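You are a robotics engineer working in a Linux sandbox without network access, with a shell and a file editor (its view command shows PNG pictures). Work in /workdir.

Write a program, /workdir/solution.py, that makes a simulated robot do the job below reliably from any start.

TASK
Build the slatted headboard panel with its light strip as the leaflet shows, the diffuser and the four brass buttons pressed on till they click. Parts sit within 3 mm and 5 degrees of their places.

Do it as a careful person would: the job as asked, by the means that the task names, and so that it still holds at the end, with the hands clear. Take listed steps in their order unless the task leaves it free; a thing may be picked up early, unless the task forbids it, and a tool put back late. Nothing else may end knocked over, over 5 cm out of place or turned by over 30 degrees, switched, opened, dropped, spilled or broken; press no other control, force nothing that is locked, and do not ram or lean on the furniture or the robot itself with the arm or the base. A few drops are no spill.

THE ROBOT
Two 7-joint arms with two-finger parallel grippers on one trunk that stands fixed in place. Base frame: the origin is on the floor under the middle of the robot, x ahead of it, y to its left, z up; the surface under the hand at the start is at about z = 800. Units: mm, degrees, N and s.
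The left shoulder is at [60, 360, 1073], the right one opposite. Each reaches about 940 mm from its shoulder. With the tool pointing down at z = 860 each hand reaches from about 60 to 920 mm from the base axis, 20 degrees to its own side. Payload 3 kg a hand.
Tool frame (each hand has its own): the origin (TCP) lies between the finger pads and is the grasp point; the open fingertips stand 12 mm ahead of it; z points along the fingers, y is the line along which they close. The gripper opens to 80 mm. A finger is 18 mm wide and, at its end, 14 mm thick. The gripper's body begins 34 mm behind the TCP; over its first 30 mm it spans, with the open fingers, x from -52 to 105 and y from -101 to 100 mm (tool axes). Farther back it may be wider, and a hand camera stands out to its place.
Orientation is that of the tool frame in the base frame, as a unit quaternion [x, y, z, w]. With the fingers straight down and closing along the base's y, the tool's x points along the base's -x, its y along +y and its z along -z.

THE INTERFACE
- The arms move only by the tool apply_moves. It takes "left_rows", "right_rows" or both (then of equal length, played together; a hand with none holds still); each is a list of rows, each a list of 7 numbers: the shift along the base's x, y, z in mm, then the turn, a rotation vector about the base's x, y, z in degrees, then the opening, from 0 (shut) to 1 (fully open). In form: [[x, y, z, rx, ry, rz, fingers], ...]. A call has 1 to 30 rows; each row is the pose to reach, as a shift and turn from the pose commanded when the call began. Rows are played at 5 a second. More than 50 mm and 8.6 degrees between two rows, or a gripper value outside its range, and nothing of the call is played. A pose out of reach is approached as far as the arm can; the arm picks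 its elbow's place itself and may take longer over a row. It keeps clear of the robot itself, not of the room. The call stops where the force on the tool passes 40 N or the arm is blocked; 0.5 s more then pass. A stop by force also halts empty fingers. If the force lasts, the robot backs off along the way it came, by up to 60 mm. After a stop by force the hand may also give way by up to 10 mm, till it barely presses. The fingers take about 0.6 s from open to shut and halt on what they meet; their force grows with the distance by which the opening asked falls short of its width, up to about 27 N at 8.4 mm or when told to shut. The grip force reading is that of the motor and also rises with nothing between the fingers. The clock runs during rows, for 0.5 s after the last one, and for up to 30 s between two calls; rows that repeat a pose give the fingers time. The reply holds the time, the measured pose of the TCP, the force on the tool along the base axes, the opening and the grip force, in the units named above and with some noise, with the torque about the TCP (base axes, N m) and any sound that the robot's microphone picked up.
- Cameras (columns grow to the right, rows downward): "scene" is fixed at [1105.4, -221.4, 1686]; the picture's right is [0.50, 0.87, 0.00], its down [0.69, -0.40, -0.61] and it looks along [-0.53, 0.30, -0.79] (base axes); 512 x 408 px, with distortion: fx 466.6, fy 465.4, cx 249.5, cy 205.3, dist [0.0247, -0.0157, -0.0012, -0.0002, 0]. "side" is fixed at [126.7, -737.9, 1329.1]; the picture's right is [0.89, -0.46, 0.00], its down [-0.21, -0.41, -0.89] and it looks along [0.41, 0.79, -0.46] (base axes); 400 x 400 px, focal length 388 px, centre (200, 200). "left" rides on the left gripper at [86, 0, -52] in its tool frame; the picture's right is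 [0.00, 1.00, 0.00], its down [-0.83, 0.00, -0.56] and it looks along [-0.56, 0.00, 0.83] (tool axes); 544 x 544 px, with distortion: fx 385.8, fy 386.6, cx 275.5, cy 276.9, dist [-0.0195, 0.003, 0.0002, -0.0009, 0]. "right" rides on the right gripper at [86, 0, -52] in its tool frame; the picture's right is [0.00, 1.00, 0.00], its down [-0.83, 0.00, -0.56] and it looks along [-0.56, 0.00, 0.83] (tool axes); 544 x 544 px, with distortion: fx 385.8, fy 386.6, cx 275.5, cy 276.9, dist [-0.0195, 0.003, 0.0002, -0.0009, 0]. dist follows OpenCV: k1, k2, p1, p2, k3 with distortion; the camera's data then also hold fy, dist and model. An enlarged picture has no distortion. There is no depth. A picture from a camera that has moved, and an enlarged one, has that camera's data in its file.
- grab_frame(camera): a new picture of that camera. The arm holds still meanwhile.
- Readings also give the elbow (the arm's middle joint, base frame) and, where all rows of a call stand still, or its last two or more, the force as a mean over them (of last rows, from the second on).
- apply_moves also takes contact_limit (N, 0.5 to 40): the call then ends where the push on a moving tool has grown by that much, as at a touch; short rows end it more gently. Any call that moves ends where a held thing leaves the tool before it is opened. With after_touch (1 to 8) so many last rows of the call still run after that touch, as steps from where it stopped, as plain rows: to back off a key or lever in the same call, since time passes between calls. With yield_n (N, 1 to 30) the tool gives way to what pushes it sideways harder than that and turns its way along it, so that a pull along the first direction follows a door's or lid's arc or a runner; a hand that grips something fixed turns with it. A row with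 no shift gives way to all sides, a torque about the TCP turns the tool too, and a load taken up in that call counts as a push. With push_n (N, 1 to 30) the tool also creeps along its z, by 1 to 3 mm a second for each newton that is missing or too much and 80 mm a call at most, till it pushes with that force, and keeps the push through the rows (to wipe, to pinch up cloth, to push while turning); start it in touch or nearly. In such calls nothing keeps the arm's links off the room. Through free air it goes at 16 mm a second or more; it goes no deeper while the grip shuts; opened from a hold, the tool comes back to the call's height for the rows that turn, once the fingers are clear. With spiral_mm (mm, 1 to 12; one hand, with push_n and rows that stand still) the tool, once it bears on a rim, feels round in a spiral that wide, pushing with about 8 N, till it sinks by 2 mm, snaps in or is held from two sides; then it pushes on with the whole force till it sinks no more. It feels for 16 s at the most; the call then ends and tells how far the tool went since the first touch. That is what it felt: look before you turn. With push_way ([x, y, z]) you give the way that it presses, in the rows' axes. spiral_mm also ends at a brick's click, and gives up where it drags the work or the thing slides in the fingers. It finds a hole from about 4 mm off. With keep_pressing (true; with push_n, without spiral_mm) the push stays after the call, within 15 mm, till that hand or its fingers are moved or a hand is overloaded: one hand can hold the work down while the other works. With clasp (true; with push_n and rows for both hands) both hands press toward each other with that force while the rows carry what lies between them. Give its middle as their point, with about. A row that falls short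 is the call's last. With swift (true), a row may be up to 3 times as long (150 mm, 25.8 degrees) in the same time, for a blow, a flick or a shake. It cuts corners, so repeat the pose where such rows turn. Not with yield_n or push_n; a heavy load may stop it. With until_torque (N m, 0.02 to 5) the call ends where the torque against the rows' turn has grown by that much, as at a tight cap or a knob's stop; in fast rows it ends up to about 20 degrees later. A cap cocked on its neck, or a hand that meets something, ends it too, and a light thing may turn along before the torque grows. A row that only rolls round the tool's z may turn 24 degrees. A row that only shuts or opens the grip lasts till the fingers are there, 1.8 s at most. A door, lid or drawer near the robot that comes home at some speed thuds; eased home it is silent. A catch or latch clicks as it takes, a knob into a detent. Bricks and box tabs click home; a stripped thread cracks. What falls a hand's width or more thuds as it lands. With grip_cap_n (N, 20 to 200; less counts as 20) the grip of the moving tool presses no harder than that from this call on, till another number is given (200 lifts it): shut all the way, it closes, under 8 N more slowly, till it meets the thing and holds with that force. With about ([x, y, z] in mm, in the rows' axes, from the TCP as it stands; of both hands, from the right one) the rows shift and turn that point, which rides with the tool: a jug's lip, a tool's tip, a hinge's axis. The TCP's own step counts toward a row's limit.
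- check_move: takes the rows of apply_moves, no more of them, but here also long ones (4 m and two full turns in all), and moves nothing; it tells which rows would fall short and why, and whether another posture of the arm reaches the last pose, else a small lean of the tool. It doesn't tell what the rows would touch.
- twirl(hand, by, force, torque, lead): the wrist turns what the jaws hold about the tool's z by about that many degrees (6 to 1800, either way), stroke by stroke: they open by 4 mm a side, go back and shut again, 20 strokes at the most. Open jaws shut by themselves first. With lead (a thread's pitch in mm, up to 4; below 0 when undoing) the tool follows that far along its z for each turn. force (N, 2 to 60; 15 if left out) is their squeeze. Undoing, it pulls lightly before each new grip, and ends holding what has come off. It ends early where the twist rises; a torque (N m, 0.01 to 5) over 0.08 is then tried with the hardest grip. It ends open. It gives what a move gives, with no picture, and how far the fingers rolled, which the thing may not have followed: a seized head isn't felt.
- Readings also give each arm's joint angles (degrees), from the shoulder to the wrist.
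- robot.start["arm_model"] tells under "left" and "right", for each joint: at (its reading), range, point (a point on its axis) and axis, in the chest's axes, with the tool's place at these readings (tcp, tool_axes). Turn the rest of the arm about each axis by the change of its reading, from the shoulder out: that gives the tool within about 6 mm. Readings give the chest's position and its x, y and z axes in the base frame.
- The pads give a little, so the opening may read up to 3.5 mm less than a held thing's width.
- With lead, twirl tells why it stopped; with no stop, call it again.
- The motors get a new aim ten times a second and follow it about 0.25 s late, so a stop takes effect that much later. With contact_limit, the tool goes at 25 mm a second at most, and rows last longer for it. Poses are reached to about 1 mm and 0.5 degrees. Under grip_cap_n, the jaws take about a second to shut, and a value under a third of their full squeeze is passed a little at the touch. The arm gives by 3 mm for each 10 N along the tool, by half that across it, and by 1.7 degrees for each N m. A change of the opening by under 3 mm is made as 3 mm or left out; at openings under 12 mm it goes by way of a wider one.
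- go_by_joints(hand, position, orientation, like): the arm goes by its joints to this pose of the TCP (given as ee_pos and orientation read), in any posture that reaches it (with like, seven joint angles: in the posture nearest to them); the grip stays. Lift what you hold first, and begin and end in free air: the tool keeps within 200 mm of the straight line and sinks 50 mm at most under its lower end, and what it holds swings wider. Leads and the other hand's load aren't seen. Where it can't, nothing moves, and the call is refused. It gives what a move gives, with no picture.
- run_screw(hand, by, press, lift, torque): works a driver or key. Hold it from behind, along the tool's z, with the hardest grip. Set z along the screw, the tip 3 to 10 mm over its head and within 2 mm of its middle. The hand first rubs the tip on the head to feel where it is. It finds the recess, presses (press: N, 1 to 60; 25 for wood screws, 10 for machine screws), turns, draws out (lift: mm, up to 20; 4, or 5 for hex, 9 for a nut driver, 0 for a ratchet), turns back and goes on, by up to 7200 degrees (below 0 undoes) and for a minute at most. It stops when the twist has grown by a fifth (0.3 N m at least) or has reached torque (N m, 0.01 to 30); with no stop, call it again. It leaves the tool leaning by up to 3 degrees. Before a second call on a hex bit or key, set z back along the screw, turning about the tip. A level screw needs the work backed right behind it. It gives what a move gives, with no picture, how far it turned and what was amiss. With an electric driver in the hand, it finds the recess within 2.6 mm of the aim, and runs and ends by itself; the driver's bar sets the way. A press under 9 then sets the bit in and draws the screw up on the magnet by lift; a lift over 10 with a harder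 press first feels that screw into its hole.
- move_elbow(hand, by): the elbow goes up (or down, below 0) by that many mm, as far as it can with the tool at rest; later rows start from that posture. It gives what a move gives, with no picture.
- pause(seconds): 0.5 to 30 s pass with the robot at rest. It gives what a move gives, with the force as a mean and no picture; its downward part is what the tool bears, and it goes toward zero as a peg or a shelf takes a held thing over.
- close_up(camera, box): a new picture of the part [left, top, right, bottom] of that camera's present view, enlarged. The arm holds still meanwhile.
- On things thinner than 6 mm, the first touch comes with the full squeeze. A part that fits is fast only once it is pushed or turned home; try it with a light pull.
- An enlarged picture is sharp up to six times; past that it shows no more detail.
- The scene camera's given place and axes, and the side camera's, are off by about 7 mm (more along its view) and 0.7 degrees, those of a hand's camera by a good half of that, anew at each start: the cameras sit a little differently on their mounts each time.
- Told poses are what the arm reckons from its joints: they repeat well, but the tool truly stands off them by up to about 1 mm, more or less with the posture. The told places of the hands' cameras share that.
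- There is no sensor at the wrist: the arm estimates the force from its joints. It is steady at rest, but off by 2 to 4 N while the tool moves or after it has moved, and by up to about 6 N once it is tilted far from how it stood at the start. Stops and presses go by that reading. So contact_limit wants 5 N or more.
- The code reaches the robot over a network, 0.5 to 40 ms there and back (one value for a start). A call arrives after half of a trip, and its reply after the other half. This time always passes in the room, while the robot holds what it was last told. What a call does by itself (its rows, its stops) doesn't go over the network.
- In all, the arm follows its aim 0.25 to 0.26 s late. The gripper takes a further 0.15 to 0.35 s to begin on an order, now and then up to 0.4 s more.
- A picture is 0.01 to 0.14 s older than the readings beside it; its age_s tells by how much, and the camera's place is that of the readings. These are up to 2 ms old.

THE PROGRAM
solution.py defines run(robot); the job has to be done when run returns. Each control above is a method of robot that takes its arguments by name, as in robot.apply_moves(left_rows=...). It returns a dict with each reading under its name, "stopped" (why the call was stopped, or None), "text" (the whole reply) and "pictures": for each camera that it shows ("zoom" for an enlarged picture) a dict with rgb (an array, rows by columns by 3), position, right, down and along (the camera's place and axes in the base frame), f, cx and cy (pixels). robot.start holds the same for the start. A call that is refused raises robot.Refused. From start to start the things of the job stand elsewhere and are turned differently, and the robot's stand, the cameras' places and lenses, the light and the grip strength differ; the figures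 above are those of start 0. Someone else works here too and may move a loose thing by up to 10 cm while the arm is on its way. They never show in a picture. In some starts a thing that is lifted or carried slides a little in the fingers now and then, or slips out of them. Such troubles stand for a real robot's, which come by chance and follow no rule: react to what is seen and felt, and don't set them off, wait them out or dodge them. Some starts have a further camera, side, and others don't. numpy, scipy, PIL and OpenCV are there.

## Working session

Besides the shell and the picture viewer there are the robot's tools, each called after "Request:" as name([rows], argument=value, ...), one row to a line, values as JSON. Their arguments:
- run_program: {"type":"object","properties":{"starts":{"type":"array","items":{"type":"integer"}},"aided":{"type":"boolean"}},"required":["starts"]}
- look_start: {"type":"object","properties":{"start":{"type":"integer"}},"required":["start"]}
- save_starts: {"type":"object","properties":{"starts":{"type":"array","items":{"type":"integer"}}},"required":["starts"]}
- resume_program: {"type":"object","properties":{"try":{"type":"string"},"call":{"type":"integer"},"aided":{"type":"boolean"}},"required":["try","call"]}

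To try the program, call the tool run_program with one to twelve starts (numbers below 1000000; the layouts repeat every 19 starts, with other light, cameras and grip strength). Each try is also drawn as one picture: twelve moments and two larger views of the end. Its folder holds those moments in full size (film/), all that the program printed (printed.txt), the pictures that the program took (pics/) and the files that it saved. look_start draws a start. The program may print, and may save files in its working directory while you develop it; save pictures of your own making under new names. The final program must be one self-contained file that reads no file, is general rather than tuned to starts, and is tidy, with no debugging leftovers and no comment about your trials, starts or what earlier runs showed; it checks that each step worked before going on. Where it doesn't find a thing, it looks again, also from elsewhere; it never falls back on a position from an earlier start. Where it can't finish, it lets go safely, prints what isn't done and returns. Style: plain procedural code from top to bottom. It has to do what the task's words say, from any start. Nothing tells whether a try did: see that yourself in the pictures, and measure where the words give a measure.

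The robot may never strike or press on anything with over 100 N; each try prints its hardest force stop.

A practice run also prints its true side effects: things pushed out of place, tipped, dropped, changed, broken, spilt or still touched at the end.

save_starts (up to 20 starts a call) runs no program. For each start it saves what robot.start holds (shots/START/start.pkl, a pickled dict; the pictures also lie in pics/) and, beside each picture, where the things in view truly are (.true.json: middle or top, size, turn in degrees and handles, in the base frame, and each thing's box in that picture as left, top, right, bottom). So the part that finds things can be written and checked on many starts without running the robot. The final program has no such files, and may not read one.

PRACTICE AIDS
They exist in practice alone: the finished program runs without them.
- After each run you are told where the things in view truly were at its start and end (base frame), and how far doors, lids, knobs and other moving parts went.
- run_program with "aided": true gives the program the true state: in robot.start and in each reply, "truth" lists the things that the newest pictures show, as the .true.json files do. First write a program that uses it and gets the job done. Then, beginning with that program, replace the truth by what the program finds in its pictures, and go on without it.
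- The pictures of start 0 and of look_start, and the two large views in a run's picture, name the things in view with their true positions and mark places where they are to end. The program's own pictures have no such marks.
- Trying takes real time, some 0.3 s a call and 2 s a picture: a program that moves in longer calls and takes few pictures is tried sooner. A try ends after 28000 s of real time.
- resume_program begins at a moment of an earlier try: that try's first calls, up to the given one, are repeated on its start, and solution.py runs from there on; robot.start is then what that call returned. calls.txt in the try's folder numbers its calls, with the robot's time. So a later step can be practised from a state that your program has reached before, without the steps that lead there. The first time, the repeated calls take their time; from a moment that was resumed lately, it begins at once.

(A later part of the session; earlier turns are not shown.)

```bash
cd /workdir; cat src/g_arm.py src/h_survey.py
```

```text
# ---------------------------------------------------------------- moving the arms

DOWN = turn(y=180)
CAMERA_PLACE = np.array([86.0, 0.0, -52.0])
CAMERA_ANGLE = 34.2
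FINGER_POINTS = skin(finger_boxes(0)[:4], 3)
BODY_POINTS = np.vstack([
    skin([box(-21, 21, -101, 101, -46, -34), box(-52, -28, -18, 18, -60, -46), box(70, 106, -16, 16, -66, -42)], 7),
    skin([box(-32, 32, -103, 103, -110, -56), box(0, 110, -16, 16, -95, -66)], 14),
    *[circle(0, 0, z, 56, 20)[:, :3] for z in range(-280, -119, 20)]])
WRIST_POINTS = np.vstack([circle(0, 0, z, np.sqrt(62 ** 2 - z ** 2))[:, :3] for z in (-60, -45, -25, 0, 30)])
# A route is (level, shift along x at its start, in its middle, at its end).
ROUTES = sorted(((level, *shifts) for level in (0, 70, 100, 140, 200, 260, 330)
                 for shifts in ((0, 0, 0), (0, -90, 0), (0, 70, 0), (-80, 0, 0), (0, 0, -80), (-80, 0, -80), (0, -180, 0))),
                key=lambda route: 1.5 * max(route[0], 50) + sum(map(abs, route[1:])))


def reading(hand, name):
    return STATE['reply'][f'{hand}_{name}']


def tool_pose(hand):
    pose = shift(*reading(hand, 'ee_pos'))
    pose[:3, :3] = Rotation.from_quat(reading(hand, 'orientation')).as_matrix()
    return STATE['frame'][hand] @ pose


def in_base(hand, pose):
    return inverse(STATE['frame'][hand]) @ pose


def from_shoulder(hand, point):
    return point - apply(STATE['frame'][hand], [60, 360 * SIDE[hand], 1073])


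def lean_and_yaw(hand, tool):
    """The tool's lean from straight down, its yaw as the wrist has to take it, and the wrist's middle yaw."""
    axis = np.cross([0, 0, -1], tool[:3, 2])
    lean = axis / max(length(axis), 1e-9) * np.degrees(np.arctan2(length(axis), -tool[2, 2]))
    middle = heading(from_shoulder(hand, tool[:3, 3] - 207 * tool[:3, 2])) - 45 * SIDE[hand]
    yaw = heading((turn(*-lean) @ tool @ DOWN)[:, 0])
    return lean, middle + (yaw - middle + 180) % 360 - 180, middle


def wrist_and_forearm(hand, tool):
    """Roughly where the wrist lies from the shoulder, and how the forearm points, with the elbow up."""
    approach = tool[:3, 2]
    forearm = flange = from_shoulder(hand, tool[:3, 3] - 207 * approach)
    for _ in range(3):
        outward = forearm - (forearm @ approach) * approach
        wrist = flange - 88 * outward / length(outward)
        span = length(wrist)
        up = np.array([0, 0, 1]) - wrist[2] * wrist / span ** 2
        bend = np.arccos(np.clip((span ** 2 + 393 ** 2 - 327 ** 2) / (2 * span * 393), -1, 1)) + np.radians(12)
        forearm = np.cos(bend) * wrist / span - np.sin(bend) * up / length(up)
    return wrist, forearm


def reach(hand, tool):
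    """Roughly by how many mm the pose lies inside what the arm reaches."""
    wrist, forearm = wrist_and_forearm(hand, tool)
    _, yaw, middle = lean_and_yaw(hand, tool)
    return min(length(wrist) - 213, 715 - length(wrist), 3 * (160 - abs(yaw - middle)),
               3 * np.degrees(np.arccos(forearm @ tool[:3, 2])))


def between(hand, start, waypoints, step=45.0):
    """The poses of the rows that lead through these waypoints."""
    poses = []
    for goal in waypoints:
        (lean_a, yaw_a, _), (lean_b, yaw_b, _) = lean_and_yaw(hand, start), lean_and_yaw(hand, goal)
        swing = abs(yaw_b - yaw_a) + length(lean_b - lean_a)
        count = int(np.ceil(max(apart(start, goal)[0] / step, swing / 8, 0.01)))
        for done in np.arange(1, count + 1) / count:
            poses.append(shift(*(start + done * (goal - start))[:3, 3]) @ turn(*(lean_a + done * (lean_b - lean_a)))
                         @ turn(z=yaw_a + done * (yaw_b - yaw_a)) @ DOWN)
        start = goal
    return poses


def play(hand, poses, **options):
    """Sends one call of rows, and counts the clicks heard."""
    start = in_base(hand, STATE['aim'][hand])
    rows = [[*(pose - start)[:3, 3], *turn_vector(pose @ inverse(start)), STATE['opening'][hand] / 80]
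            for pose in (in_base(hand, pose) for pose in poses)]
    STATE['reply'] = STATE['robot'].apply_moves(**{f'{hand}_rows': np.array(rows).tolist()}, **options)
    STATE['aim'][hand] = poses[-1]
    STATE['clicks'] += any(line.startswith('heard') and ('snap' in line or 'click' in line)
                           for line in STATE['reply']['text'].splitlines())
    dbg_reply(hand, options)  #DBG


def move(hand, waypoints, step=45.0, **options):
    """Moves along straight lines. Returns whether the hand got to the end; if not, it rests where it got to."""
    poses = between(hand, STATE['aim'][hand], waypoints, step)
    poses.append(poses[-1])
    for first in range(0, len(poses), 30):
        play(hand, poses[first:first + 30], **options)
        aim = STATE['aim'][hand]
        if not STATE['reply']['stopped'] and not options and max(apart(tool_pose(hand), aim)) > 1.2:
            play(hand, [aim] * 3)
        distance, angle = apart(tool_pose(hand), aim)
        if STATE['reply']['stopped'] or distance > 4 or angle > 3:
            if not options or not STATE['reply']['stopped']: dbg('SHORT', hand, aim[:3, 3].round(), distance, angle, dbg_text(), reading(hand, 'joint angles'), reach(hand, aim))  #DBG
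            if not STATE['reply']['stopped']:
                play(hand, (between(hand, aim, [tool_pose(hand)]) + [tool_pose(hand)] * 2)[:30])
            STATE['aim'][hand] = tool_pose(hand)
            return False
        if not options:
            miss = inverse(aim) @ tool_pose(hand)
            STATE['aim'][hand] = aim @ twist((1 if distance > 1.5 else 0.4) * np.r_[miss[:3, 3], turn_vector(miss)])
    return True


def set_fingers(hand, opening):
    STATE['opening'][hand] = opening
    play(hand, [STATE['aim'][hand]] * 2)


def obstacles(without=()):
    """Relief maps of everything on the bench: one for the fingers, and a wider one for the rest of the hand."""
    parts = [part for part in STATE['parts'] if not any(part is other for other in without)]
    heights = np.maximum(relief(STATE['fixed'] + STATE['screens'][:1] + parts), STATE['clutter'])
    return cv2.dilate(heights, np.ones((3, 3))), cv2.dilate(heights, np.ones((7, 7)))


def overhang_gap(points):
    """How far the points stay from the noses of the drill and the glue gun, less a margin."""
    gaps = [np.inf]
    for nose in STATE['screens'][1:]:
        x, y, z = apply(inverse(nose['pose']), points).T
        for _, _, radius, foot, top in SHAPES[nose['kind']]['posts']:
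            gaps.append(np.max([np.hypot(x, y) - radius, foot - z, z - top], 0).min())
    return min(gaps) - 12


def clearance(maps, hand, tool, gap, load=()):
    """How far the fingers, the hand, the wrist and the points of the load stay from what is on the bench."""
    finger = FINGER_POINTS + [0, gap / 2, 0]
    fingers = apply(tool, np.vstack([finger, finger * [1, -1, 1]]))
    wrist = wrist_and_forearm(hand, tool)[0] - from_shoulder(hand, np.zeros(3))
    rest = np.vstack([apply(tool, np.vstack([BODY_POINTS, *load])), wrist + WRIST_POINTS])
    above = min((points[:, 2] - heights[cells(points)]).min() for points, heights in zip((fingers, rest), maps))
    return min(above, overhang_gap(np.vstack([fingers[::5], rest])))


def raised(pose, level):
    return shift(z=max(level - pose[2, 3], 0)) @ pose


def route(hand, goal, part):
    """The waypoints of a low and short way to the goal that is clear and in reach, or None."""
    start, maps, gap = STATE['aim'][hand], obstacles([part]), max(STATE['opening'][hand], reading(hand, 'finger_gap'))
    load = [apply(part['hold'], skin(SHAPES[part['kind']]['boxes'], 8))] if part else []
    wanted = min(18, *(clearance(maps, hand, pose, gap, load) - 1 for pose in (start, goal)))
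    best, best_fault = None, 10 * max(wanted, 3)
    for level, back_out, detour, come_in in ROUTES:
        if 0 < level < min(start[2, 3], goal[2, 3]):
            continue
        leave, arrive = shift(x=back_out) @ start, shift(x=come_in) @ goal
        a, b = raised(leave, level), raised(arrive, level)
        straight = between(hand, a, [b], 20)
        ways = [leave, a] + [shift(x=detour) @ straight[len(straight) // 2]] * (detour != 0) + [b, arrive, goal]
        ways = [way for way, last in zip(ways, [start] + ways) if max(apart(way, last)) > 1e-3] or [goal]
        poses = between(hand, start, ways, 20)
        fault = shortfall = max(0, *(3 - reach(hand, pose) for pose in poses))
        for pose in poses:
            if fault < best_fault:
                fault = max(fault, shortfall + 10 * (wanted - clearance(maps, hand, pose, gap, load)))
        if fault == 0:
            return ways
        if fault < best_fault:
            best, best_fault = ways, fault
    dbg('POOR ROUTE', hand, best_fault, start[:3, 3].round(), goal[:3, 3].round())  #DBG
    return best


def unwind(hand, part):
    """Brings the shoulder's joints back to their middle where the arm has wound itself round them."""
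    if abs(reading(hand, 'joint angles')[2]) < 50:
        return
    x, y, z = STATE['aim'][hand][:3, 3]
    level = shift(min(x, 20), y, max(z, 130)) @ turn(z=lean_and_yaw(hand, STATE['aim'][hand])[1]) @ DOWN
    ways = route(hand, level, part) or route(hand, raised(STATE['aim'][hand], 130), part)
    if ways and move(hand, ways):
        pose, joints = in_base(hand, STATE['aim'][hand]), reading(hand, 'joint angles')
        like = [-SIDE[hand] * float(heading(from_shoulder(hand, level[:3, 3]))), 10, 0, joints[3], 0, joints[5], joints[6]]
        orientation = Rotation.from_matrix(pose[:3, :3]).as_quat()
        with suppress(STATE['robot'].Refused):
            STATE['reply'] = STATE['robot'].go_by_joints(hand=hand, position=pose[:3, 3].tolist(),
                                                         orientation=orientation.tolist(), like=like)
        dbg('UNWIND', hand, joints, reading(hand, 'joint angles'))  #DBG
        STATE['aim'][hand] = tool_pose(hand)


def travel(hand, goal, part=None):
    """Takes the hand, and the part in it, to the goal. Returns whether it got there."""
    for _ in range(2):
        unwind(hand, part)
        ways = route(hand, goal, part)
        if ways and move(hand, ways):
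            return True
        if not ways or STATE['reply']['stopped']:
            break
    return False


def park(hand):
    """Takes the hand out of the way, to its own side."""
    goal = STATE['frame'][hand] @ shift(330, 640 * SIDE[hand], 1180) @ turn(z=20 * SIDE[hand]) @ DOWN
    if apart(STATE['aim'][hand], goal)[0] > 20 and not travel(hand, goal):
        move(hand, [raised(STATE['aim'][hand], goal[2, 3]), goal])


def take_turn(hand):
    """Only one hand works over the bench at a time."""
    park(other_hand(hand))
    STATE['hand'] = hand


def other_hand(hand):
    return HANDS[hand == HANDS[0]]


# ---------------------------------------------------------------- looking

def snap(hand):
    STATE['reply'] = {**STATE['reply'], **STATE['robot'].grab_frame(camera=hand)}
    return make_view(hand, STATE['reply']['pictures'][hand], tool_pose(hand), reading(hand, 'finger_gap'))


def view_pose(point, distance, yaw, tilt):
    """The tool's pose for a look at the point, which then lies a little above the picture's middle."""
    attitude = turn(z=yaw) @ turn(y=CAMERA_ANGLE - tilt - 6) @ DOWN
    sight = apply(turn(z=yaw) @ turn(y=-tilt), [0, 0, -1])
    return shift(*(point - distance * sight - apply(attitude, CAMERA_PLACE))) @ attitude


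def find_viewpoint(hand, point, distance, yaw, tilt, maps):
    """The pose nearest to the wanted look that is clear, in reach and not screened."""
    changes = lattice((0, 40, 90), (0, -20, 20, -40, 40, -70, 70), (0, -10, 10, -20, 20, -32))
    for farther, swing, nod in changes[np.argsort(abs(changes) @ [0.3, 0.7, 1], kind='stable')]:
        tool = view_pose(point, distance + farther, yaw + swing, tilt + nod)
        screened = any(behind(np.array([point]), apply(tool, CAMERA_PLACE), screen['pose'], SHAPES[screen['kind']]['boxes'], 4)[0]
                       for screen in STATE['screens'] if point[2] < 100)
        if not screened and reach(hand, tool) > 25 and clearance(maps, hand, tool, 80) > 25:
            return tool
    return None


def look(hand, point, looks):
    """Pictures of the point; each look is (distance, swing from the arm's own direction, tilt)."""
    take_turn(hand)
    STATE['opening'][hand] = 80
    views, maps, point = [], obstacles(), np.array(point, float)
    goals = [find_viewpoint(hand, point, distance, heading(from_shoulder(hand, point)) + swing, tilt, maps)
             for distance, swing, tilt in looks]
    goals = [goal for goal in goals if goal is not None]
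    while goals:
        yaw = lean_and_yaw(hand, STATE['aim'][hand])[1]
        if travel(hand, goals.pop(int(np.argmin([abs(lean_and_yaw(hand, goal)[1] - yaw) for goal in goals])))):
            views.append(snap(hand))
    return views


def looking_hand(point):
    """The hand that is at work, unless the point lies much better for the other one."""
    spans = {hand: length(from_shoulder(hand, point)[:2]) for hand in HANDS}
    hand = STATE['hand']
    return hand if spans[hand] < max(800, spans[other_hand(hand)]) else other_hand(hand)


# ---------------------------------------------------------------- getting to know the bench

WANTED = {'batten': 2, 'channel': 1, 'strip': 1, 'diffuser': 1, 'oak slat': 4, 'walnut slat': 2, 'rail': 2, 'button': 4}
ZONES = ((20, 350), (10, -340), (-90, 0))
FAR_ZONES = ((-110, 470), (170, 430), (-110, -480), (140, -450), (90, 120), (90, -120), (-130, 200), (-130, -200))


def change_frame(hand, panel):
    """From now on this hand's poses are given in the frame of the panel."""
    STATE['frame'][hand] = inverse(panel) @ STATE['frame'][hand]
    STATE['aim'][hand] = inverse(panel) @ STATE['aim'][hand]


def find_panel():
    """Looks for the panel from high above. Returns the view that shows it, or None."""
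    for hand, y in (('left', 80), ('right', -80), ('left', 300), ('right', -300)):
        take_turn(hand)
        middle = np.array([530, y, 800 - TABLE_LEVEL])
        move(hand, [view_pose(middle, 500, 0, 8)])
        view = snap(hand)
        panel = spot_panel(view, middle)
        if panel is not None:
            panel = fit_pose([view], 'panel', panel, (4, 4, 0, 0, 0, 2))
            if clarity([view], 'panel', panel) > 0.4:
                for each in HANDS:
                    change_frame(each, panel)
                return {**view, **{key: inverse(panel) @ view[key] for key in ('told', 'eye', 'tool')}}
    return None


def measure_screen(views, screen, spread):
    pose = search_pose(views, screen['kind'], screen['pose'], spread)
    screen['pose'] = fit_pose(views, screen['kind'], pose, np.divide(spread, 3))
    dbg(screen['kind'], screen['pose'][:3, 3])  #DBG


def calibrate_hand(hand):
    for distance in (330, 370):
        views = look(hand, (0, 0, 0), [(distance, -65, 25), (distance, 0, 38), (distance, 65, 25)])
        across = np.cross([0, 0, 1], from_shoulder(hand, np.zeros(3)))
        for way in (-90, 90):
            views += look(hand, way * across / length(across), [(distance + 60, 0, 5)])
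        panel = calibrate(hand, views, np.eye(4))
        if panel is not None:
            dbg('calibrated', hand, len(views), STATE['dbg'][0][:12], np.median(abs(STATE['dbg'][1])))  #DBG
            STATE['tint'][hand] = board_colour([{**view, **{key: inverse(panel) @ view[key] for key in ('eye', 'tool')}} for view in views])
            change_frame(hand, panel)
            return True
    return False


def note_clutter(views, middle, half):
    """Whatever else lies beside the board counts as an obstacle, about as high as it is wide."""
    maps = [foreground(view, middle, half, STATE['screens'] + STATE['parts']) for view in views]
    points, seen = maps[0][1], np.sum([seen for _, _, seen in maps], 0)
    odd = (np.sum([odd > 0.7 for odd, _, _ in maps], 0) >= np.maximum(seen, 1)) & (off_board(points) > 4)
    odd = cv2.morphologyEx(odd.astype(np.uint8), cv2.MORPH_OPEN, np.ones((6, 6)))
    odd = cv2.morphologyEx(odd, cv2.MORPH_CLOSE, np.ones((6, 6)))
    count, labels = cv2.connectedComponents(odd)
    radius = cv2.distanceTransform(odd, cv2.DIST_L2, 3) * CELL
    for label in range(1, count):
        STATE['clutter'][cells(points[labels == label])] = TABLE_LEVEL + min(2.4 * radius[labels == label].max(), 90)


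def note_part(part):
    """Adds a part to those known; of each kind only the likeliest are kept."""
    size = SHAPES[part['kind']]['size'] / 2 + 16
    around = apply(part['pose'], lattice(*[np.arange(-half, half, 1.3) for half in size[:2]], [0]))
    STATE['clutter'][cells(around[on_bench(around)])] = TABLE_LEVEL
    STATE['parts'].append(part)
    same = sorted(parts_of(part['kind']), key=lambda other: -other['clarity'] - other['placed'])
    for extra in same[WANTED[part['kind']]:]:
        forget(extra)


def forget(part):
    STATE['parts'] = [other for other in STATE['parts'] if other is not part]


def parts_of(kind):
    return [part for part in STATE['parts'] if part['kind'] == kind]


def loose_parts():
    return [part for part in STATE['parts'] if not part['placed']]


def neighbours(part):
    return STATE['fixed'][:1] + STATE['screens'] + [other for other in STATE['parts'] if other is not part]


def refit(views, part, up=(0, 0, 1)):
    """Fits a part from where it was last seen. Returns the pose, and how clearly each edge sample shows."""
    kind, rise = part['kind'], abs(up @ part['pose'][:3, :3])
    views, others = edge_views(kind, views), neighbours(part)
    pose = fit_pose(views, kind, part['pose'], np.r_[1.5 - 1.1 * rise, (0.4 + 0.3 * rise) * (kind != 'button')], others)
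    return pose, support(views, kind, pose, others)[0]


def take_stock(views, middle, half):
    """Checks the known parts against the views and looks for the missing and doubtful ones. Returns those found."""
    for part in loose_parts():
        values = refit(views, part)[1]
        if len(values) > 25 and values.mean() < 0.35:
            part['clarity'] = min(part['clarity'], values.mean())
    sure = [part for part in STATE['parts'] if part['placed'] or part['clarity'] > SURE]
    kinds = [kind for kind in WANTED if sum(part['kind'] == kind for part in sure) < WANTED[kind]]
    hints = [part for part in loose_parts() if part['clarity'] <= SURE and part['kind'] != 'button' and over_panel(part['pose'][:3, 3])]
    found = find_bars(views, kinds, middle, half, sure, hints)
    if 'button' in kinds:
        found += find_buttons(views, middle, half, sure + found)
    for part in found:
        rivals = [other for other in loose_parts() if overlap(part, other) > 0.3]
        if all(other['clarity'] < part['clarity'] for other in rivals):
            for other in rivals:
                part['misses'] = other['misses']
                forget(other)
            note_part(part)
    dbg_save('stock', views=[view['call'] for view in views], middle=middle, half=half, sure=sure, kinds=kinds, hints=hints, found=found)  #DBG
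    return [part for part in found if any(part is other for other in STATE['parts'])]


def scan(middle, distance=450):
    """Looks over a zone of the bench and notes the parts there. Returns the views."""
    middle = np.array([*middle, BOARD_LEVEL], float)
    hand = min(HANDS, key=lambda hand: length(from_shoulder(hand, middle)) - 150 * (hand == STATE['hand']))
    views = look(hand, middle, [(distance, -35, 16), (distance, 35, 16)])
    take_stock(views, middle, 0.62 * distance)
    dbg_parts('scan')  #DBG
    return views


def survey():
    """Finds the panel, calibrates both hands on it and takes stock of the parts. Returns whether that worked."""
    for hand in HANDS:
        move(hand, [raised(STATE['aim'][hand], 1200)])
    view = find_panel()
    if view is None:
        return False
    STATE['fixed'] = [make_thing('panel', np.eye(4)), make_thing('jig', np.eye(4))]
    for zone in KEEP_OUT:
        rows, columns = cells(np.array(zone))
        STATE['clutter'][rows[0]:rows[1] + 1, columns[0]:columns[1] + 1] = 400
    STATE['screens'] = leaflet, *noses = [make_thing('leaflet', shift(158, 0, TABLE_LEVEL)),
                                          make_thing('drill', shift(180, 380, 180) @ turn(y=90)),
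                                          make_thing('glue gun', shift(110, -550, 100) @ turn(z=-60) @ turn(y=90))]
    measure_screen([view], leaflet, (15, 20, 0, 0, 0, 3))
    for hand, zone, nose in zip(HANDS, ZONES, noses):
        if not calibrate_hand(hand):
            return False
        measure_screen(look(hand, apply(nose['pose'], [0, 0, 60]), [(300, -35, 30), (300, 35, 30)]), nose, (4, 15, 20, 2, 0, 0))
        views = scan(zone)
        if views:
            note_clutter(views, np.add(zone, (80, 0)), 260)
    measure_screen(scan(ZONES[2]), leaflet, (6, 9, 0, 0, 0, 1.5))
    return True


def inspect(part):
    """Takes a close look at a loose part. Returns the part as freshly measured, or None where it is gone."""
    kind, size = part['kind'], SHAPES[part['kind']]['size'][0]
    distance = max(1.15 * size + 60, 170)
    for _ in range(2):
        place = part['pose'][:3, 3]
        views = look(looking_hand(place), place, [(distance, -35, 26), (distance, 35, 26)])
        for other in loose_parts():
            if other['kind'] == kind and length(other['pose'][:3, 3] - place) < 30:
                other['clarity'] = min(other['clarity'], DOUBTFUL)
        found = [other for other in take_stock(views, place, size / 2 + 100) if other['kind'] == kind]
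        forget(part)
        if not found:
            dbg('GONE', kind, place)  #DBG
            return None
        part = min(found, key=lambda other: length(other['pose'][:3, 3] - place) - 150 * other['clarity'])
        dbg_part('inspect', part)  #DBG
        if len(views) == 2 and length(part['pose'][:3, 3] - place) < 40:
            break
    return part


def look_for(kind, place):
    """Looks for a part that has gone missing about this place, and on the panel, where it would be in the way."""
    for middle, distance in ((place[:2], 300), ((0, 0), 360), (place[:2], 450)):
        if sum(part['placed'] or part['clarity'] > 0.55 for part in parts_of(kind)) < WANTED[kind]:
            scan(middle, distance)


def locate(kind, seat):
    """A loose part of this kind, freshly measured. Searches the whole bench where none is known."""
    for zone in [None] + [(zone, 450) for zone in ZONES] + [(zone, 320) for zone in FAR_ZONES]:
        if zone:
            scan(*zone)
        for _ in range(WANTED[kind] + 1):
            loose = [part for part in loose_parts() if part['kind'] == kind]
            if not loose:
                break
            known = min(loose, key=lambda part: awkwardness(part, seat))
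            part = inspect(known)
            if part:
                return part
            look_for(kind, known['pose'][:3, 3])
    return None


def awkwardness(part, seat):
    """Parts that lie on the panel come first, and doubtful ones last."""
    place = part['pose'][:3, 3]
    return length(place - seat[:3, 3]) - 2000 * over_panel(place) + 1000 * (part['clarity'] < 0.6) + 100 * len(part['misses'])
```

```bash
cd /workdir; cat src/i_plan.py src/j_handle.py
```

```text
# ---------------------------------------------------------------- choosing a grasp
# For each kind: how deep the fingers reach down its sides, and how far from its middle toward the
# camera they take it (so that the camera sees an end or a hole); the better choices come first.

GRASPS = {
    'batten': ((17, 13, 9), (18, -18)),
    'channel': ((12, 8), (8, 20, 0, 35, -20)),
    'strip': ((4.5,), (0, 15, 28, -12)),
    'diffuser': ((7,), (8, 18, 30, 0)),
    'oak slat': ((12, 7), (8, 20, 0, 35, 50, -20)),
    'walnut slat': ((12, 7), (8, 20, 0, 35, 50, -20)),
    'rail': ((12,), (40,)),
    'button': ((11, 8), (0,)),
}
HOVER = 45
PITCHES = (0, 12, -12, 24, 36)
TIPPING_PITCHES = (48, 42, 36, -30, -25, -20)
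SPARE_SPOTS = lattice((-165, -100, -30, 40), (0, -120, 120, -230, 230, -300, 300, -370, 370), (0, 90))


def is_upright(kind, pose):
    return tilt_of(pose) < (22 if kind == 'button' else 45)


def grasp_frame(part):
    """The part's frame with z upward and y across the jaws, and its size along those axes."""
    if part['kind'] == 'button':
        axis = part['pose'][:3, 2]
        yaw = heading(axis) * (abs(axis[2]) <= 0.92)
        return shift(*part['pose'][:3, 3]) @ turn(z=yaw), np.array([18, 18, 15 + 3 * length(axis[:2])])
    return stance(part['kind'], part['pose'])


def grasp_pose(frame, size, yaw, offset, depth, pitch):
    """With a pitch above 0 the camera's side of the hand is raised."""
    tip = 12 * np.cos(np.radians(pitch)) + 9 * abs(np.sin(np.radians(pitch)))
    return frame @ turn(z=yaw) @ shift(pitch / 12 - offset, 0, size[2] / 2 + tip - depth) @ turn(y=pitch) @ DOWN


def grasps(part, depths, offsets, pitches):
    """The grasps that are clear and in reach, the best first."""
    frame, size = grasp_frame(part)
    maps, found = obstacles([part]), []
    any_way_round = part['kind'] == 'button' and abs(part['pose'][2, 2]) > 0.92
    for yaw, offset, depth, pitch in lattice(range(0, 360, 10 if any_way_round else 180), offsets, depths, pitches):
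        tool = grasp_pose(frame, size, yaw, offset, depth, pitch)
        misses = sum(distance < 8 and angle < 25 for distance, angle in (apart(tool, miss) for miss in part['misses']))
        for hand in HANDS:
            margin = min(reach(hand, tool), reach(hand, shift(z=HOVER) @ tool))
            if margin < 10 or clearance(maps, hand, shift(z=HOVER) @ tool, 60) < 4:
                continue
            rooms = [(min(clearance(maps, hand, tool, size[1] + play), 2), play) for play in (16, 9, 4)]
            room, play = max(rooms, key=lambda pair: pair[0] + pair[1] / 40)
            cost = (12 * (2 - room) + (16 - play) / 2 + 2 * offsets.index(offset) + 8 * depths.index(depth)
                    + abs(pitch) / 2 + max(0, 50 - margin) / 4 + 6 * (hand != STATE['hand']) + 10 * misses)
            if room > 0:
                found.append({'hand': hand, 'tool': tool, 'up': np.array([0, 0, 1]), 'width': size[1], 'play': play,
                              'hold': inverse(tool) @ part['pose'], 'cost': cost})
    return sorted(found, key=lambda grasp: grasp['cost'])


def equal_poses(kind, pose):
    """The poses in which a part looks the same."""
    yaws = {'rail': (0,), 'button': range(0, 360, 15)}.get(kind, (0, 180))
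    return [pose @ turn(z=yaw) for yaw in yaws]


def best_goal(hand, hold, goals, width, maps):
    """Of these poses for a held part, the one that suits the arm best, and its cost; None where none will do."""
    best, best_cost, yaw_now = None, np.inf, lean_and_yaw(hand, STATE['aim'][hand])[1]
    for goal in goals:
        tool = goal @ inverse(hold)
        margin = min(reach(hand, tool), reach(hand, shift(z=50) @ tool))
        _, yaw, middle = lean_and_yaw(hand, tool)
        cost = max(0, 50 - margin) / 4 + abs(yaw - middle) / 60 + abs(yaw - yaw_now) / 200
        if margin >= 10 and cost < best_cost and clearance(maps, hand, tool, width + 4) > -0.5:
            best, best_cost = goal, cost
    return best, best_cost


def seat_maps(part):
    """What is in the way at a part's seat. The fingers just fit between the slats, so these are left out."""
    return obstacles([part] + [other for other in STATE['parts'] if other['placed'] and other['kind'] not in ('batten', 'button')])


def plan_seating(part, seat):
    """The cheapest grasp with which one hand brings the part straight to its seat, or None."""
    kind, maps, best = part['kind'], seat_maps(part), None
    for grasp in grasps(part, *GRASPS[kind], PITCHES):
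        if best and grasp['cost'] >= best['cost']:
            break
        cost = grasp['cost'] + best_goal(grasp['hand'], grasp['hold'], equal_poses(kind, seat), grasp['width'], maps)[1]
        if cost < (best['cost'] if best else np.inf):
            best = {**grasp, 'cost': cost}
    return best


def plan_pick(part, seat):
    """The grasp for seating the part, else one for turning it over or for taking it to a better place. May be None."""
    kind, (_, size) = part['kind'], grasp_frame(part)
    depths = (0.62 * size[2], 0.35 * size[2])
    offsets = (0,) if kind == 'button' else (18, -18, 54, -54)
    if is_upright(kind, part['pose']):
        options = [plan_seating(part, seat)]
        if options[0] is None:
            options = grasps(part, depths, offsets, PITCHES + (-24,)) or grasps(part, depths, offsets, (42, 48))
    elif kind == 'button':
        options = grasps(part, (size[2] - 2, size[2] - 5), (0,), TIPPING_PITCHES + (0,))
        options.sort(key=lambda grasp: grasp['cost'] + 3 * min(tilt_of(turn(y=pitch) @ DOWN @ grasp['hold']) for pitch in (-25, 48)))
    else:
        options = grasps(part, depths, (66 if size[0] == 160 else 54,), (0, 12)) or grasps(part, depths, offsets, PITCHES)
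    return options[0] if options else None


def spare_places(part, seat):
    """Level poses on free patches of the board: first those from where the part can be seated, the nearest first."""
    heights, size, second_best = obstacles([part])[1], SHAPES[part['kind']]['size'], []
    around = lattice(np.arange(-size[0] / 2 - 14, size[0] / 2 + 15, 4), np.arange(-size[1] / 2 - 18, size[1] / 2 + 19, 4), [0])
    sole = lattice([-0.45, 0.45], [-1, 1], [0]) * size
    distances = length(SPARE_SPOTS[:, :2] - seat[:2, 3]) + 0.5 * length(SPARE_SPOTS[:, :2] - part['pose'][:2, 3])
    for x, y, yaw in SPARE_SPOTS[np.argsort(distances)]:
        place = shift(x, y, BOARD_LEVEL + size[2] / 2) @ turn(z=yaw)
        if heights[cells(apply(place, around))].max() < BOARD_LEVEL + 1 and off_board(apply(place, sole)).max() < -8:
            for pose in (place, place @ turn(z=180))[:1 + (part['kind'] == 'rail')]:
                kept, part['pose'] = part['pose'], pose
                plan = plan_seating(part, seat)
                part['pose'] = kept
                if plan and plan['cost'] < 25:
                    yield pose
                else:
                    second_best.append(pose)
    yield from second_best


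def resting_goals(part, place):
    """Groups of poses in which the held part could be set down at this place, the better groups first.

    A bar keeps the side up that is up in the hand. A button is tipped as far toward standing as the hand can.
    """
    kind, in_hand = part['kind'], DOWN @ part['hold']
    if kind != 'button':
        frame, size = stance(kind, in_hand)
        level = shift(*place[:2, 3], BOARD_LEVEL + size[2] / 2) @ turn(z=heading(place[:, 0]))
        return [[pose @ inverse(frame) @ in_hand for pose in equal_poses(kind, level)]]
    attitudes = sorted((turn(y=pitch) @ shift(*-in_hand[:3, 3]) @ in_hand for pitch in TIPPING_PITCHES + PITCHES), key=tilt_of)
    return [[shift(*place[:2, 3], BOARD_LEVEL + 12) @ turn(z=yaw) @ attitude for yaw in range(0, 360, 30)] for attitude in attitudes[:3]]


# ---------------------------------------------------------------- picking and setting down

def hold_spread(part, hold, slide, nod, slack):
    """A spread for a part in the jaws, in its own axes: it can slide and nod between the pads, and little else."""
    across = abs(hold[1, :3])
    spread = np.r_[slide * (1 - across) + slack * across, nod * across + slack * (1 - across)]
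    return spread * (1, 1, 1, 1, 1, part['kind'] != 'button')


def is_held(hand, part):
    return 'width' in part and part['width'] - 4 < reading(hand, 'finger_gap') < part['width'] + 2.5


def back_off(hand, distance=40, way=(0, 0, 1)):
    move(hand, [shift(*np.multiply(way, distance)) @ STATE['aim'][hand]])


def let_go(hand, part, play, way=(0, 0, 1)):
    set_fingers(hand, part.pop('width') + play)
    back_off(hand, 40, way)


def take(part, grasp):
    """Checks from close by that the part is still where it was, and grips it. Returns whether that worked."""
    hand, up = grasp['hand'], grasp['up']
    pose, values = refit([snap(hand)], part, up)
    dbg('pick', part['kind'], hand, 'cost', grasp['cost'], 'play', grasp['play'], 'hold', grasp['hold'][:3, 3], 'pitch', tilt_of(DOWN @ grasp['hold']), 'fix', (inverse(part['pose']) @ pose)[:3, 3], apart(pose, part['pose'])[1], 'support', values.mean(), len(values))  #DBG
    if share(values) < 0.5:
        return False
    part['pose'], tool = pose, pose @ inverse(grasp['hold'])
    set_fingers(hand, grasp['width'] + grasp['play'])
    move(hand, [shift(*HOVER * up) @ tool])
    if move(hand, [tool], 5, contact_limit=10) or apart(tool_pose(hand), tool)[0] < 2:
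        hold = inverse(tool_pose(hand)) @ pose
        hold[1, 3] = 0
        dbg('  miss', (inverse(tool) @ tool_pose(hand))[:3, 3])  #DBG
        set_fingers(hand, 0)
        dbg('  gap', reading(hand, 'finger_gap'))  #DBG
        if is_held(hand, grasp):
            part.update(hold=hold, width=grasp['width'])
            return True
        set_fingers(hand, grasp['width'] + grasp['play'])
    dbg('  TAKE FAILED', (inverse(tool) @ tool_pose(hand))[:3, 3])  #DBG
    back_off(hand, HOVER, up)
    return False


def pick(part, grasp):
    """Lifts a part off the bench. Returns whether it is in the hand."""
    hand = grasp['hand']
    take_turn(hand)
    STATE['opening'][hand] = 60
    if not (travel(hand, shift(z=HOVER) @ grasp['tool']) and take(part, grasp)):
        part['misses'].append(grasp['tool'])
        return False
    move(hand, [shift(z=12) @ STATE['aim'][hand], shift(z=HOVER) @ STATE['aim'][hand]], 12)
    return still_held(hand, part)


def still_held(hand, part):
    """Keeps track of a carried part. One that has slipped out is looked for under the hand."""
    part['pose'] = tool_pose(hand) @ part['hold']
    if is_held(hand, part):
        return True
    dbg('LOST', part['kind'], part['pose'][:3, 3], reading(hand, 'finger_gap'))  #DBG
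    let_go(hand, part, 20)
    forget(part)
    look_for(part['kind'], part['pose'][:3, 3])
    return False


def measure_hold(hand, part):
    """Looks how the part sits in the fingers. Returns the view, or None where it can't be made out."""
    kind, view = part['kind'], snap(hand)
    views, part['pose'] = edge_views(kind, [view]), view['tool'] @ part['hold']
    ends_seen = (~support(views, kind, part['pose'])[1]).sum() > 5
    pose, best = None, 0.5
    for slide, nod in ((1.2, 1), (3, 2)) if kind == 'button' else ((1.2, 1), (5, 5), (9, 10), (20, 2)):
        trial = search_pose(views, kind, part['pose'], hold_spread(part, part['hold'], slide, nod, 0.3))
        trial = fit_pose(views, kind, trial, hold_spread(part, part['hold'], 1.2, 1, 0.4))
        merit = clarity(views, kind, trial) if ends_seen else share(support(views, kind, trial)[0])
        if merit > best:
            pose, best = trial, merit + (0.1 if kind == 'button' else 0.05)
        if best > 0.8:
            break
    dbg_hover(view, part, pose)  #DBG
    if pose is None:
        dbg('  HOLD NOT SEEN', merit)  #DBG
        return None
    dbg('  hold change', (inverse(part['pose']) @ pose)[:3, 3], turn_vector(inverse(part['pose']) @ pose), 'merit', best - 0.05, slide)  #DBG
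    part['pose'], part['hold'] = pose, inverse(view['tool']) @ pose
    return view


def carry(hand, part, goal):
    """Brings the held part to this pose in free air. Returns whether it is there."""
    arrived = travel(hand, goal @ inverse(part['hold']), part)
    return still_held(hand, part) and arrived


def height_over(hand, part, goal):
    part['pose'] = tool_pose(hand) @ part['hold']
    return part['pose'][2, 3] - goal[2, 3]


def lower(hand, part, goal, force):
    """Lowers the held part till it bears. Returns how high above the goal it stays."""
    move(hand, [shift(z=-1.5) @ goal @ inverse(part['hold'])], 2.5, contact_limit=force)
    dbg('  lowered', (tool_pose(hand) @ part['hold'] - goal)[:3, 3], reading(hand, 'force'), bool(STATE['reply']['stopped']))  #DBG
    return height_over(hand, part, goal)


def set_down(hand, part, goal):
    """Sets the held part down on the board. Returns whether it got there."""
    if not carry(hand, part, shift(z=35) @ goal):
        return False
    if part['kind'] != 'button':
        measure_hold(hand, part)
    lower(hand, part, goal, 8)
    if not still_held(hand, part):
        return False
    let_go(hand, part, 12)
    return True


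def put_aside(hand, part, seat):
    """Sets the held part down on a free patch of the board, or else right under the hand."""
    maps = obstacles([part])
    for place in islice(spare_places(part, seat), 12):
        goals = (best_goal(hand, part['hold'], group, part['width'] + 8, maps)[0] for group in resting_goals(part, place))
        goal = next((goal for goal in goals if goal is not None), None)
        if goal is not None: dbg('aside', part['kind'], goal[:3, 3], tilt_of(goal))  #DBG
        if goal is not None and (set_down(hand, part, goal) or not is_held(hand, part)):
            return
    dbg('NO SPARE PLACE')  #DBG
    move(hand, [shift(z=TABLE_LEVEL - part['pose'][2, 3]) @ STATE['aim'][hand]], 4, contact_limit=7)
    part['pose'] = tool_pose(hand) @ part['hold']
    let_go(hand, part, 12)


def hand_over(giver, part):
    """Passes a bar to the other hand, which takes it a quarter turn further round. Returns whether that worked."""
    taker, kind, in_hand = other_hand(giver), part['kind'], DOWN @ part['hold']
    meeting = shift(*apply(STATE['frame'][giver], [440, 0, 0])[:2], 140)
    sides = {hand: meeting @ turn(x=-45 * SIDE[hand]) for hand in HANDS}
    roll, size = inverse(stance(kind, in_hand)[0]) @ in_hand, stance(kind, in_hand)[1][[0, 2, 1]]
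    up = sides[taker][:3, 2]
    goal = max((sides[giver] @ turn(z=yaw) @ roll for yaw in (0, 180)), key=lambda pose: (pose[:3, 2] - 0.1 * pose[:3, 1]) @ up)
    if not carry(giver, part, goal) or measure_hold(giver, part) is None:
        return False
    given = apply(inverse(meeting), STATE['aim'][giver][:3, 3])[0]
    tool = grasp_pose(sides[taker], size, 180 * (given < 0), 108 - abs(given), min(12, 0.45 * size[2]), 0)
    tool = part['pose'] @ inverse(goal) @ tool
    grasp = {'hand': taker, 'up': up, 'width': size[1], 'play': 18, 'hold': inverse(tool) @ part['pose'], 'cost': 0}
    STATE['opening'][taker], given_part = 60, dict(part)
    passed = travel(taker, shift(*200 * up) @ tool) and move(taker, [shift(*HOVER * up) @ tool], 25) and take(part, grasp)
    if passed:
        let_go(giver, given_part, 18, sides[giver][:3, 2])
    keeper, idle = (taker, giver) if passed else (giver, taker)
    back_off(idle, 160, sides[idle][:3, 2])
    take_turn(keeper)
    return still_held(keeper, part) and passed
```

```bash
cd /workdir; cat src/k_seat.py src/z_run.py src/dbg.py
```

```text
# ---------------------------------------------------------------- seating the parts
# For each kind: how far above its seat it first meets what takes it, and how far above its seat it may be let go.

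ENTRY = {'batten': 14, 'channel': 14, 'strip': 5, 'diffuser': 6, 'oak slat': 14, 'walnut slat': 14, 'rail': 48, 'button': 10}
RELEASE = {**{kind: 2.25 for kind in ENTRY}, 'button': 4.75}
RAIL_STOP = 11  # the slats stop the fingers this high; from there a rail slides down its dowels
CLICKING = ('diffuser', 'button')


def find_assembly(views, part):
    """Where the panel, with all that is seated on it, lies in these views."""
    SHAPES['assembly'] = assembly_shape([other for other in STATE['parts'] if other['placed'] and other is not part])
    pose = fit_pose(views, 'assembly', np.eye(4), (2, 2, 0.5, 0.1, 0.1, 0.2), [part])
    dbg('  assembly', (pose @ part['pose'] - part['pose'])[:3, 3], heading(pose[:, 0]), share(support(views, 'assembly', pose, [part])[0]))  #DBG
    return pose if share(support(views, 'assembly', pose, [part])[0]) > 0.4 else np.eye(4)


def hover(hand, part, pose):
    """Brings the held part down to this pose as exactly as the arm can. Returns whether the way was free."""
    tool = pose @ inverse(part['hold'])
    move(hand, [shift(z=height_over(hand, part, pose)) @ tool])
    if not move(hand, [shift(z=1.5) @ tool], 5, contact_limit=9):
        return False
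    for rise in (0, 1.5, 0):
        move(hand, [shift(z=rise) @ tool], 15)
        miss = (tool_pose(hand) @ part['hold'] - pose)[:2, 3]
        if length(miss) < 0.4:
            break
    dbg('  hover miss', miss)  #DBG
    return True


def feel_in(hand, part, goal, radius):
    """Feels round for the seat with a light push, then eases back to its middle."""
    play(hand, [STATE['aim'][hand]] * 2, push_n=8, spiral_mm=radius, push_way=[0, 0, -1])
    STATE['aim'][hand] = tool_pose(hand)
    dbg('  FELT', (tool_pose(hand) @ part['hold'] - goal)[:3, 3], reading(hand, 'force'), [l[-30:] for l in dbg_text() if 'since' in l])  #DBG
    miss = goal - STATE['aim'][hand] @ part['hold']
    move(hand, [shift(*miss[:2, 3]) @ STATE['aim'][hand]], 1, contact_limit=15)


def seat_part(hand, part, seat):
    """Puts the held part into its seat and lets go. Returns whether it was let go there."""
    kind = part['kind']
    for radius in (2, 3, 4):
        view = carry(hand, part, shift(z=ENTRY[kind] + 22) @ seat) and measure_hold(hand, part)
        if not view:
            return False
        found = find_assembly([view], part)
        aim = shift(*(found @ seat - seat)[:2, 3]) @ seat @ turn(z=heading(found[:, 0]))
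        aim = dbg_offset(aim, kind, radius - 2)  #DBG
        goal = shift(z=RAIL_STOP * (kind == 'rail')) @ aim
        if hover(hand, part, shift(z=ENTRY[kind] + 2.5) @ aim) and lower(hand, part, goal, 12) > RELEASE[kind]:
            if is_held(hand, part) and height_over(hand, part, aim) < ENTRY[kind] + 3:
                feel_in(hand, part, goal, radius)
        if not still_held(hand, part):
            return False
        if height_over(hand, part, goal) < RELEASE[kind]:
            let_go(hand, part, 3.5)
            part['pose'] = seat
            return True
        dbg('  NOT IN', height_over(hand, part, goal))  #DBG
        move(hand, [shift(z=ENTRY[kind] + 22 - height_over(hand, part, aim)) @ STATE['aim'][hand]], 10)
    return False


def press(point, limits):
    """Presses on the point with shut fingers, harder each time, till a click is heard."""
    maps, clicks = obstacles(), STATE['clicks']
    options = [(hand, shift(*point) @ turn(z=yaw) @ shift(z=12) @ DOWN) for hand in HANDS for yaw in range(0, 360, 45)]
    options = [(hand, tool) for hand, tool in options
               if reach(hand, tool) > 15 and clearance(maps, hand, shift(z=15) @ tool, 0) > 0]
    if not options:
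        return
    hand, tool = min(options, key=lambda pair: 200 * (pair[0] != STATE['hand']) + apart(pair[1], STATE['aim'][pair[0]])[1])
    take_turn(hand)
    STATE['opening'][hand] = 0
    if travel(hand, shift(z=30) @ tool):
        set_fingers(hand, 0)
        move(hand, [shift(z=8) @ tool], 5, contact_limit=9)
        for limit in limits:
            if STATE['clicks'] == clicks:
                move(hand, [shift(z=-14) @ tool], 2, contact_limit=limit)
                dbg('  press', limit, tool_pose(hand)[2, 3] - 12 - point[2], reading(hand, 'force'))  #DBG
        back_off(hand)


def off_seat(kind, pose, seat):
    """How far the corners of a part in this pose lie from where they belong: sideways, and in all."""
    if kind == 'button':
        corners, seats = np.array([(0, 0, -7.5), (0, 0, 7.5)]), [seat]
    else:
        corners, seats = lattice(*[(-0.5, 0.5)] * 3) * SHAPES[kind]['size'], equal_poses(kind, seat)
    misses = [apply(pose, corners) - apply(each, corners) for each in seats]
    return min((length(miss[:, :2]).max(), length(miss).max()) for miss in misses)


def check_seated(part, seat):
    """Looks at a part that is about in its seat. Returns whether it sits there."""
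    kind = part['kind']
    distance = max(0.9 * SHAPES[kind]['size'][0] + 60, 150)
    views = look(looking_hand(seat[:3, 3]), seat[:3, 3], [(distance, -40, 28), (distance, 40, 28)])
    assembly, others = find_assembly(views, part), neighbours(part)
    dbg_check(views, part, seat)  #DBG
    views, part['clarity'] = edge_views(kind, views), 0.0
    for start, nod in ((seat, 0.6), (shift(z=4) @ seat, 3)):
        pose = fit_pose(views, kind, assembly @ start, (1.5, 1, 1.5 + nod, 1, nod, 0.5 * (kind != 'button')), others)
        merit = share(support(views, kind, pose, others)[0])
        if merit > part['clarity'] + 0.05:
            part['pose'], part['clarity'] = inverse(assembly) @ pose, merit
    dbg('  seated', kind, (part['pose'] - seat)[:3, 3], turn_vector(part['pose'] @ inverse(seat)), part['clarity'], off_seat(kind, part['pose'], seat)[1])  #DBG
    return part['clarity'] > 0.55 and off_seat(kind, part['pose'], seat)[1] < 2.9


def press_home(part, seat, clicks):
    """Presses on a part that has yet to click, or doesn't sit right. Returns whether it is home."""
    kind = part['kind']
    top = apply(seat, [0, -5 * (kind == 'rail'), SHAPES[kind]['size'][2] / 2])
    for limits in ((16, 26), (26, 34)) if kind in CLICKING else ((), (12,)):
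        if limits and STATE['clicks'] == clicks:
            press(top, limits)
        if kind in CLICKING and STATE['clicks'] > clicks:
            return True
        if check_seated(part, seat) and kind not in CLICKING:
            return True
        if part['clarity'] < 0.55 or off_seat(kind, part['pose'], seat)[0] > 3.5:
            break
    return False


def suits_seat(part):
    """Whether the part is held from above, and not too deep for its seat."""
    kind = part['kind']
    tips = apply(inverse(part['hold']), [(-9, 0, 12), (9, 0, 12)])
    depth = SHAPES[kind]['size'][2] / 2 - tips[:, 2].min()
    return tilt_of(DOWN @ part['hold']) < 38 and depth < GRASPS[kind][0][0] + 1.8 and abs(part['hold'][1, 2]) < 0.1


def bring(part, seat):
    """Takes a part to its seat, or else nearer to being seated. Returns whether it was let go in the seat."""
    kind, grasp = part['kind'], plan_pick(part, seat)
    if grasp is None:
        dbg('NO GRASP', kind)  #DBG
        part['misses'].append(part['pose'])
    if grasp is None or not pick(part, grasp):
        return False
    for _ in range(2 * (kind != 'button' and length(part['hold'][:2, 3]) > 40)):
        if is_upright(kind, DOWN @ part['hold']) or not hand_over(STATE['hand'], part):
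            break
    hand = STATE['hand']
    if is_held(hand, part) and suits_seat(part):
        goal = best_goal(hand, part['hold'], equal_poses(kind, seat), part['width'], seat_maps(part))[0]
        if goal is not None and seat_part(hand, part, goal):
            return True
        if goal is not None and is_held(hand, part):
            put_aside(hand, part, seat)
            scan((0, 0), 360)
    if is_held(hand, part):
        put_aside(hand, part, seat)
    return False


def clear_panel(kind, seat):
    """Takes stray parts of other kinds off the panel."""
    for stray in loose_parts():
        if stray['kind'] != kind and over_panel(stray['pose'][:3, 3]):
            part = inspect(stray)
            grasp = part and over_panel(part['pose'][:3, 3]) and plan_pick(part, seat)
            if grasp and pick(part, grasp):
                put_aside(grasp['hand'], part, seat)


def install(kind, seat):
    """Finds a part of this kind and puts it into the seat. Returns whether it sits there."""
    clicks, pressed = STATE['clicks'], False
    for _ in range(12):
        clear_panel(kind, seat)
        part = locate(kind, seat)
        if part is None:
            return False
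        fell_in = not pressed and is_upright(kind, part['pose']) and off_seat(kind, part['pose'], seat)[0] < 3
        pressed = fell_in or bring(part, seat)
        if pressed and press_home(part, seat, clicks):
            part.update(pose=seat, placed=True)
            return True
    return False


# ---------------------------------------------------------------- the job, in the leaflet's order

STEPS = ([('batten', shift(x, 0, 10) @ turn(z=90)) for x in (45, -45)]
         + [('channel', shift(z=15)), ('strip', shift(z=24.3)), ('diffuser', shift(z=28.5))]
         + [('oak slat', shift(0, notch * NOTCH_PITCH, 19.5)) for notch in (-3, -1, 1, 3)]
         + [('walnut slat', shift(0, notch * NOTCH_PITCH, 19.5)) for notch in (-2, 2)]
         + [('rail', shift(88 * way, 0, 19) @ turn(z=90 * way)) for way in (1, -1)]
         + [('button', shift(x, y, 45.5)) for x, y in TALL_DOWELS])


def begin(robot):
    STATE.update({'robot': robot, 'reply': robot.start, 'hand': 'left', 'clicks': 0, 'tint': {},
                  'fixed': [], 'screens': [], 'parts': [], 'clutter': np.full(MAP_CELLS, TABLE_LEVEL, np.float32),
                  'frame': {hand: np.eye(4) for hand in HANDS}, 'mount': {hand: np.eye(4) for hand in HANDS},
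                  'opening': {hand: 80 for hand in HANDS}})
    STATE['aim'] = {hand: tool_pose(hand) for hand in HANDS}


def unseen_parts():
    """A last look over the work. Returns the kinds of the seated parts that it doesn't show in their seats."""
    views = look(STATE['hand'], (0, 0, 30), [(330, -40, 22), (330, 40, 22)])
    unseen = []
    for part in STATE['parts']:
        values = refit(views, part)[1] if part['placed'] else ()
        dbg('  last look', part['kind'], len(values), share(np.array(values)))  #DBG
        if len(values) > 25 and values.mean() < 0.3:
            unseen.append(part['kind'])
    return unseen


def clear_hands():
    """Sets down what a hand still holds, and takes both hands out of the way."""
    for hand in (STATE['hand'], other_hand(STATE['hand'])):
        with suppress(STATE['robot'].Refused):
            STATE['aim'][hand] = tool_pose(hand)
            for part in loose_parts():
                if hand == STATE['hand'] and is_held(hand, part):
                    put_aside(hand, part, np.eye(4))
            park(hand)


def run(robot):
    begin(robot)
    left_to_do, unseen = list(STEPS), []
    first = dbg_resume(); del left_to_do[:first or 0]  #DBG
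    try:
        if survey():
            while left_to_do:
                if dbg_checkpoint(len(STEPS) - len(left_to_do)): return  #DBG
                if not install(*left_to_do[0]):
                    break
                del left_to_do[0]
            unseen = unseen_parts()
    except robot.Refused as refusal:
        print('The robot refused a move:', refusal)
    clear_hands()
    dbg_checkpoint(len(STEPS) - len(left_to_do), True)  #DBG
    if left_to_do or unseen:
        print('Not done:', ', '.join(unseen + [kind for kind, _ in left_to_do]))cat: src/dbg.py: No such file or directory
```

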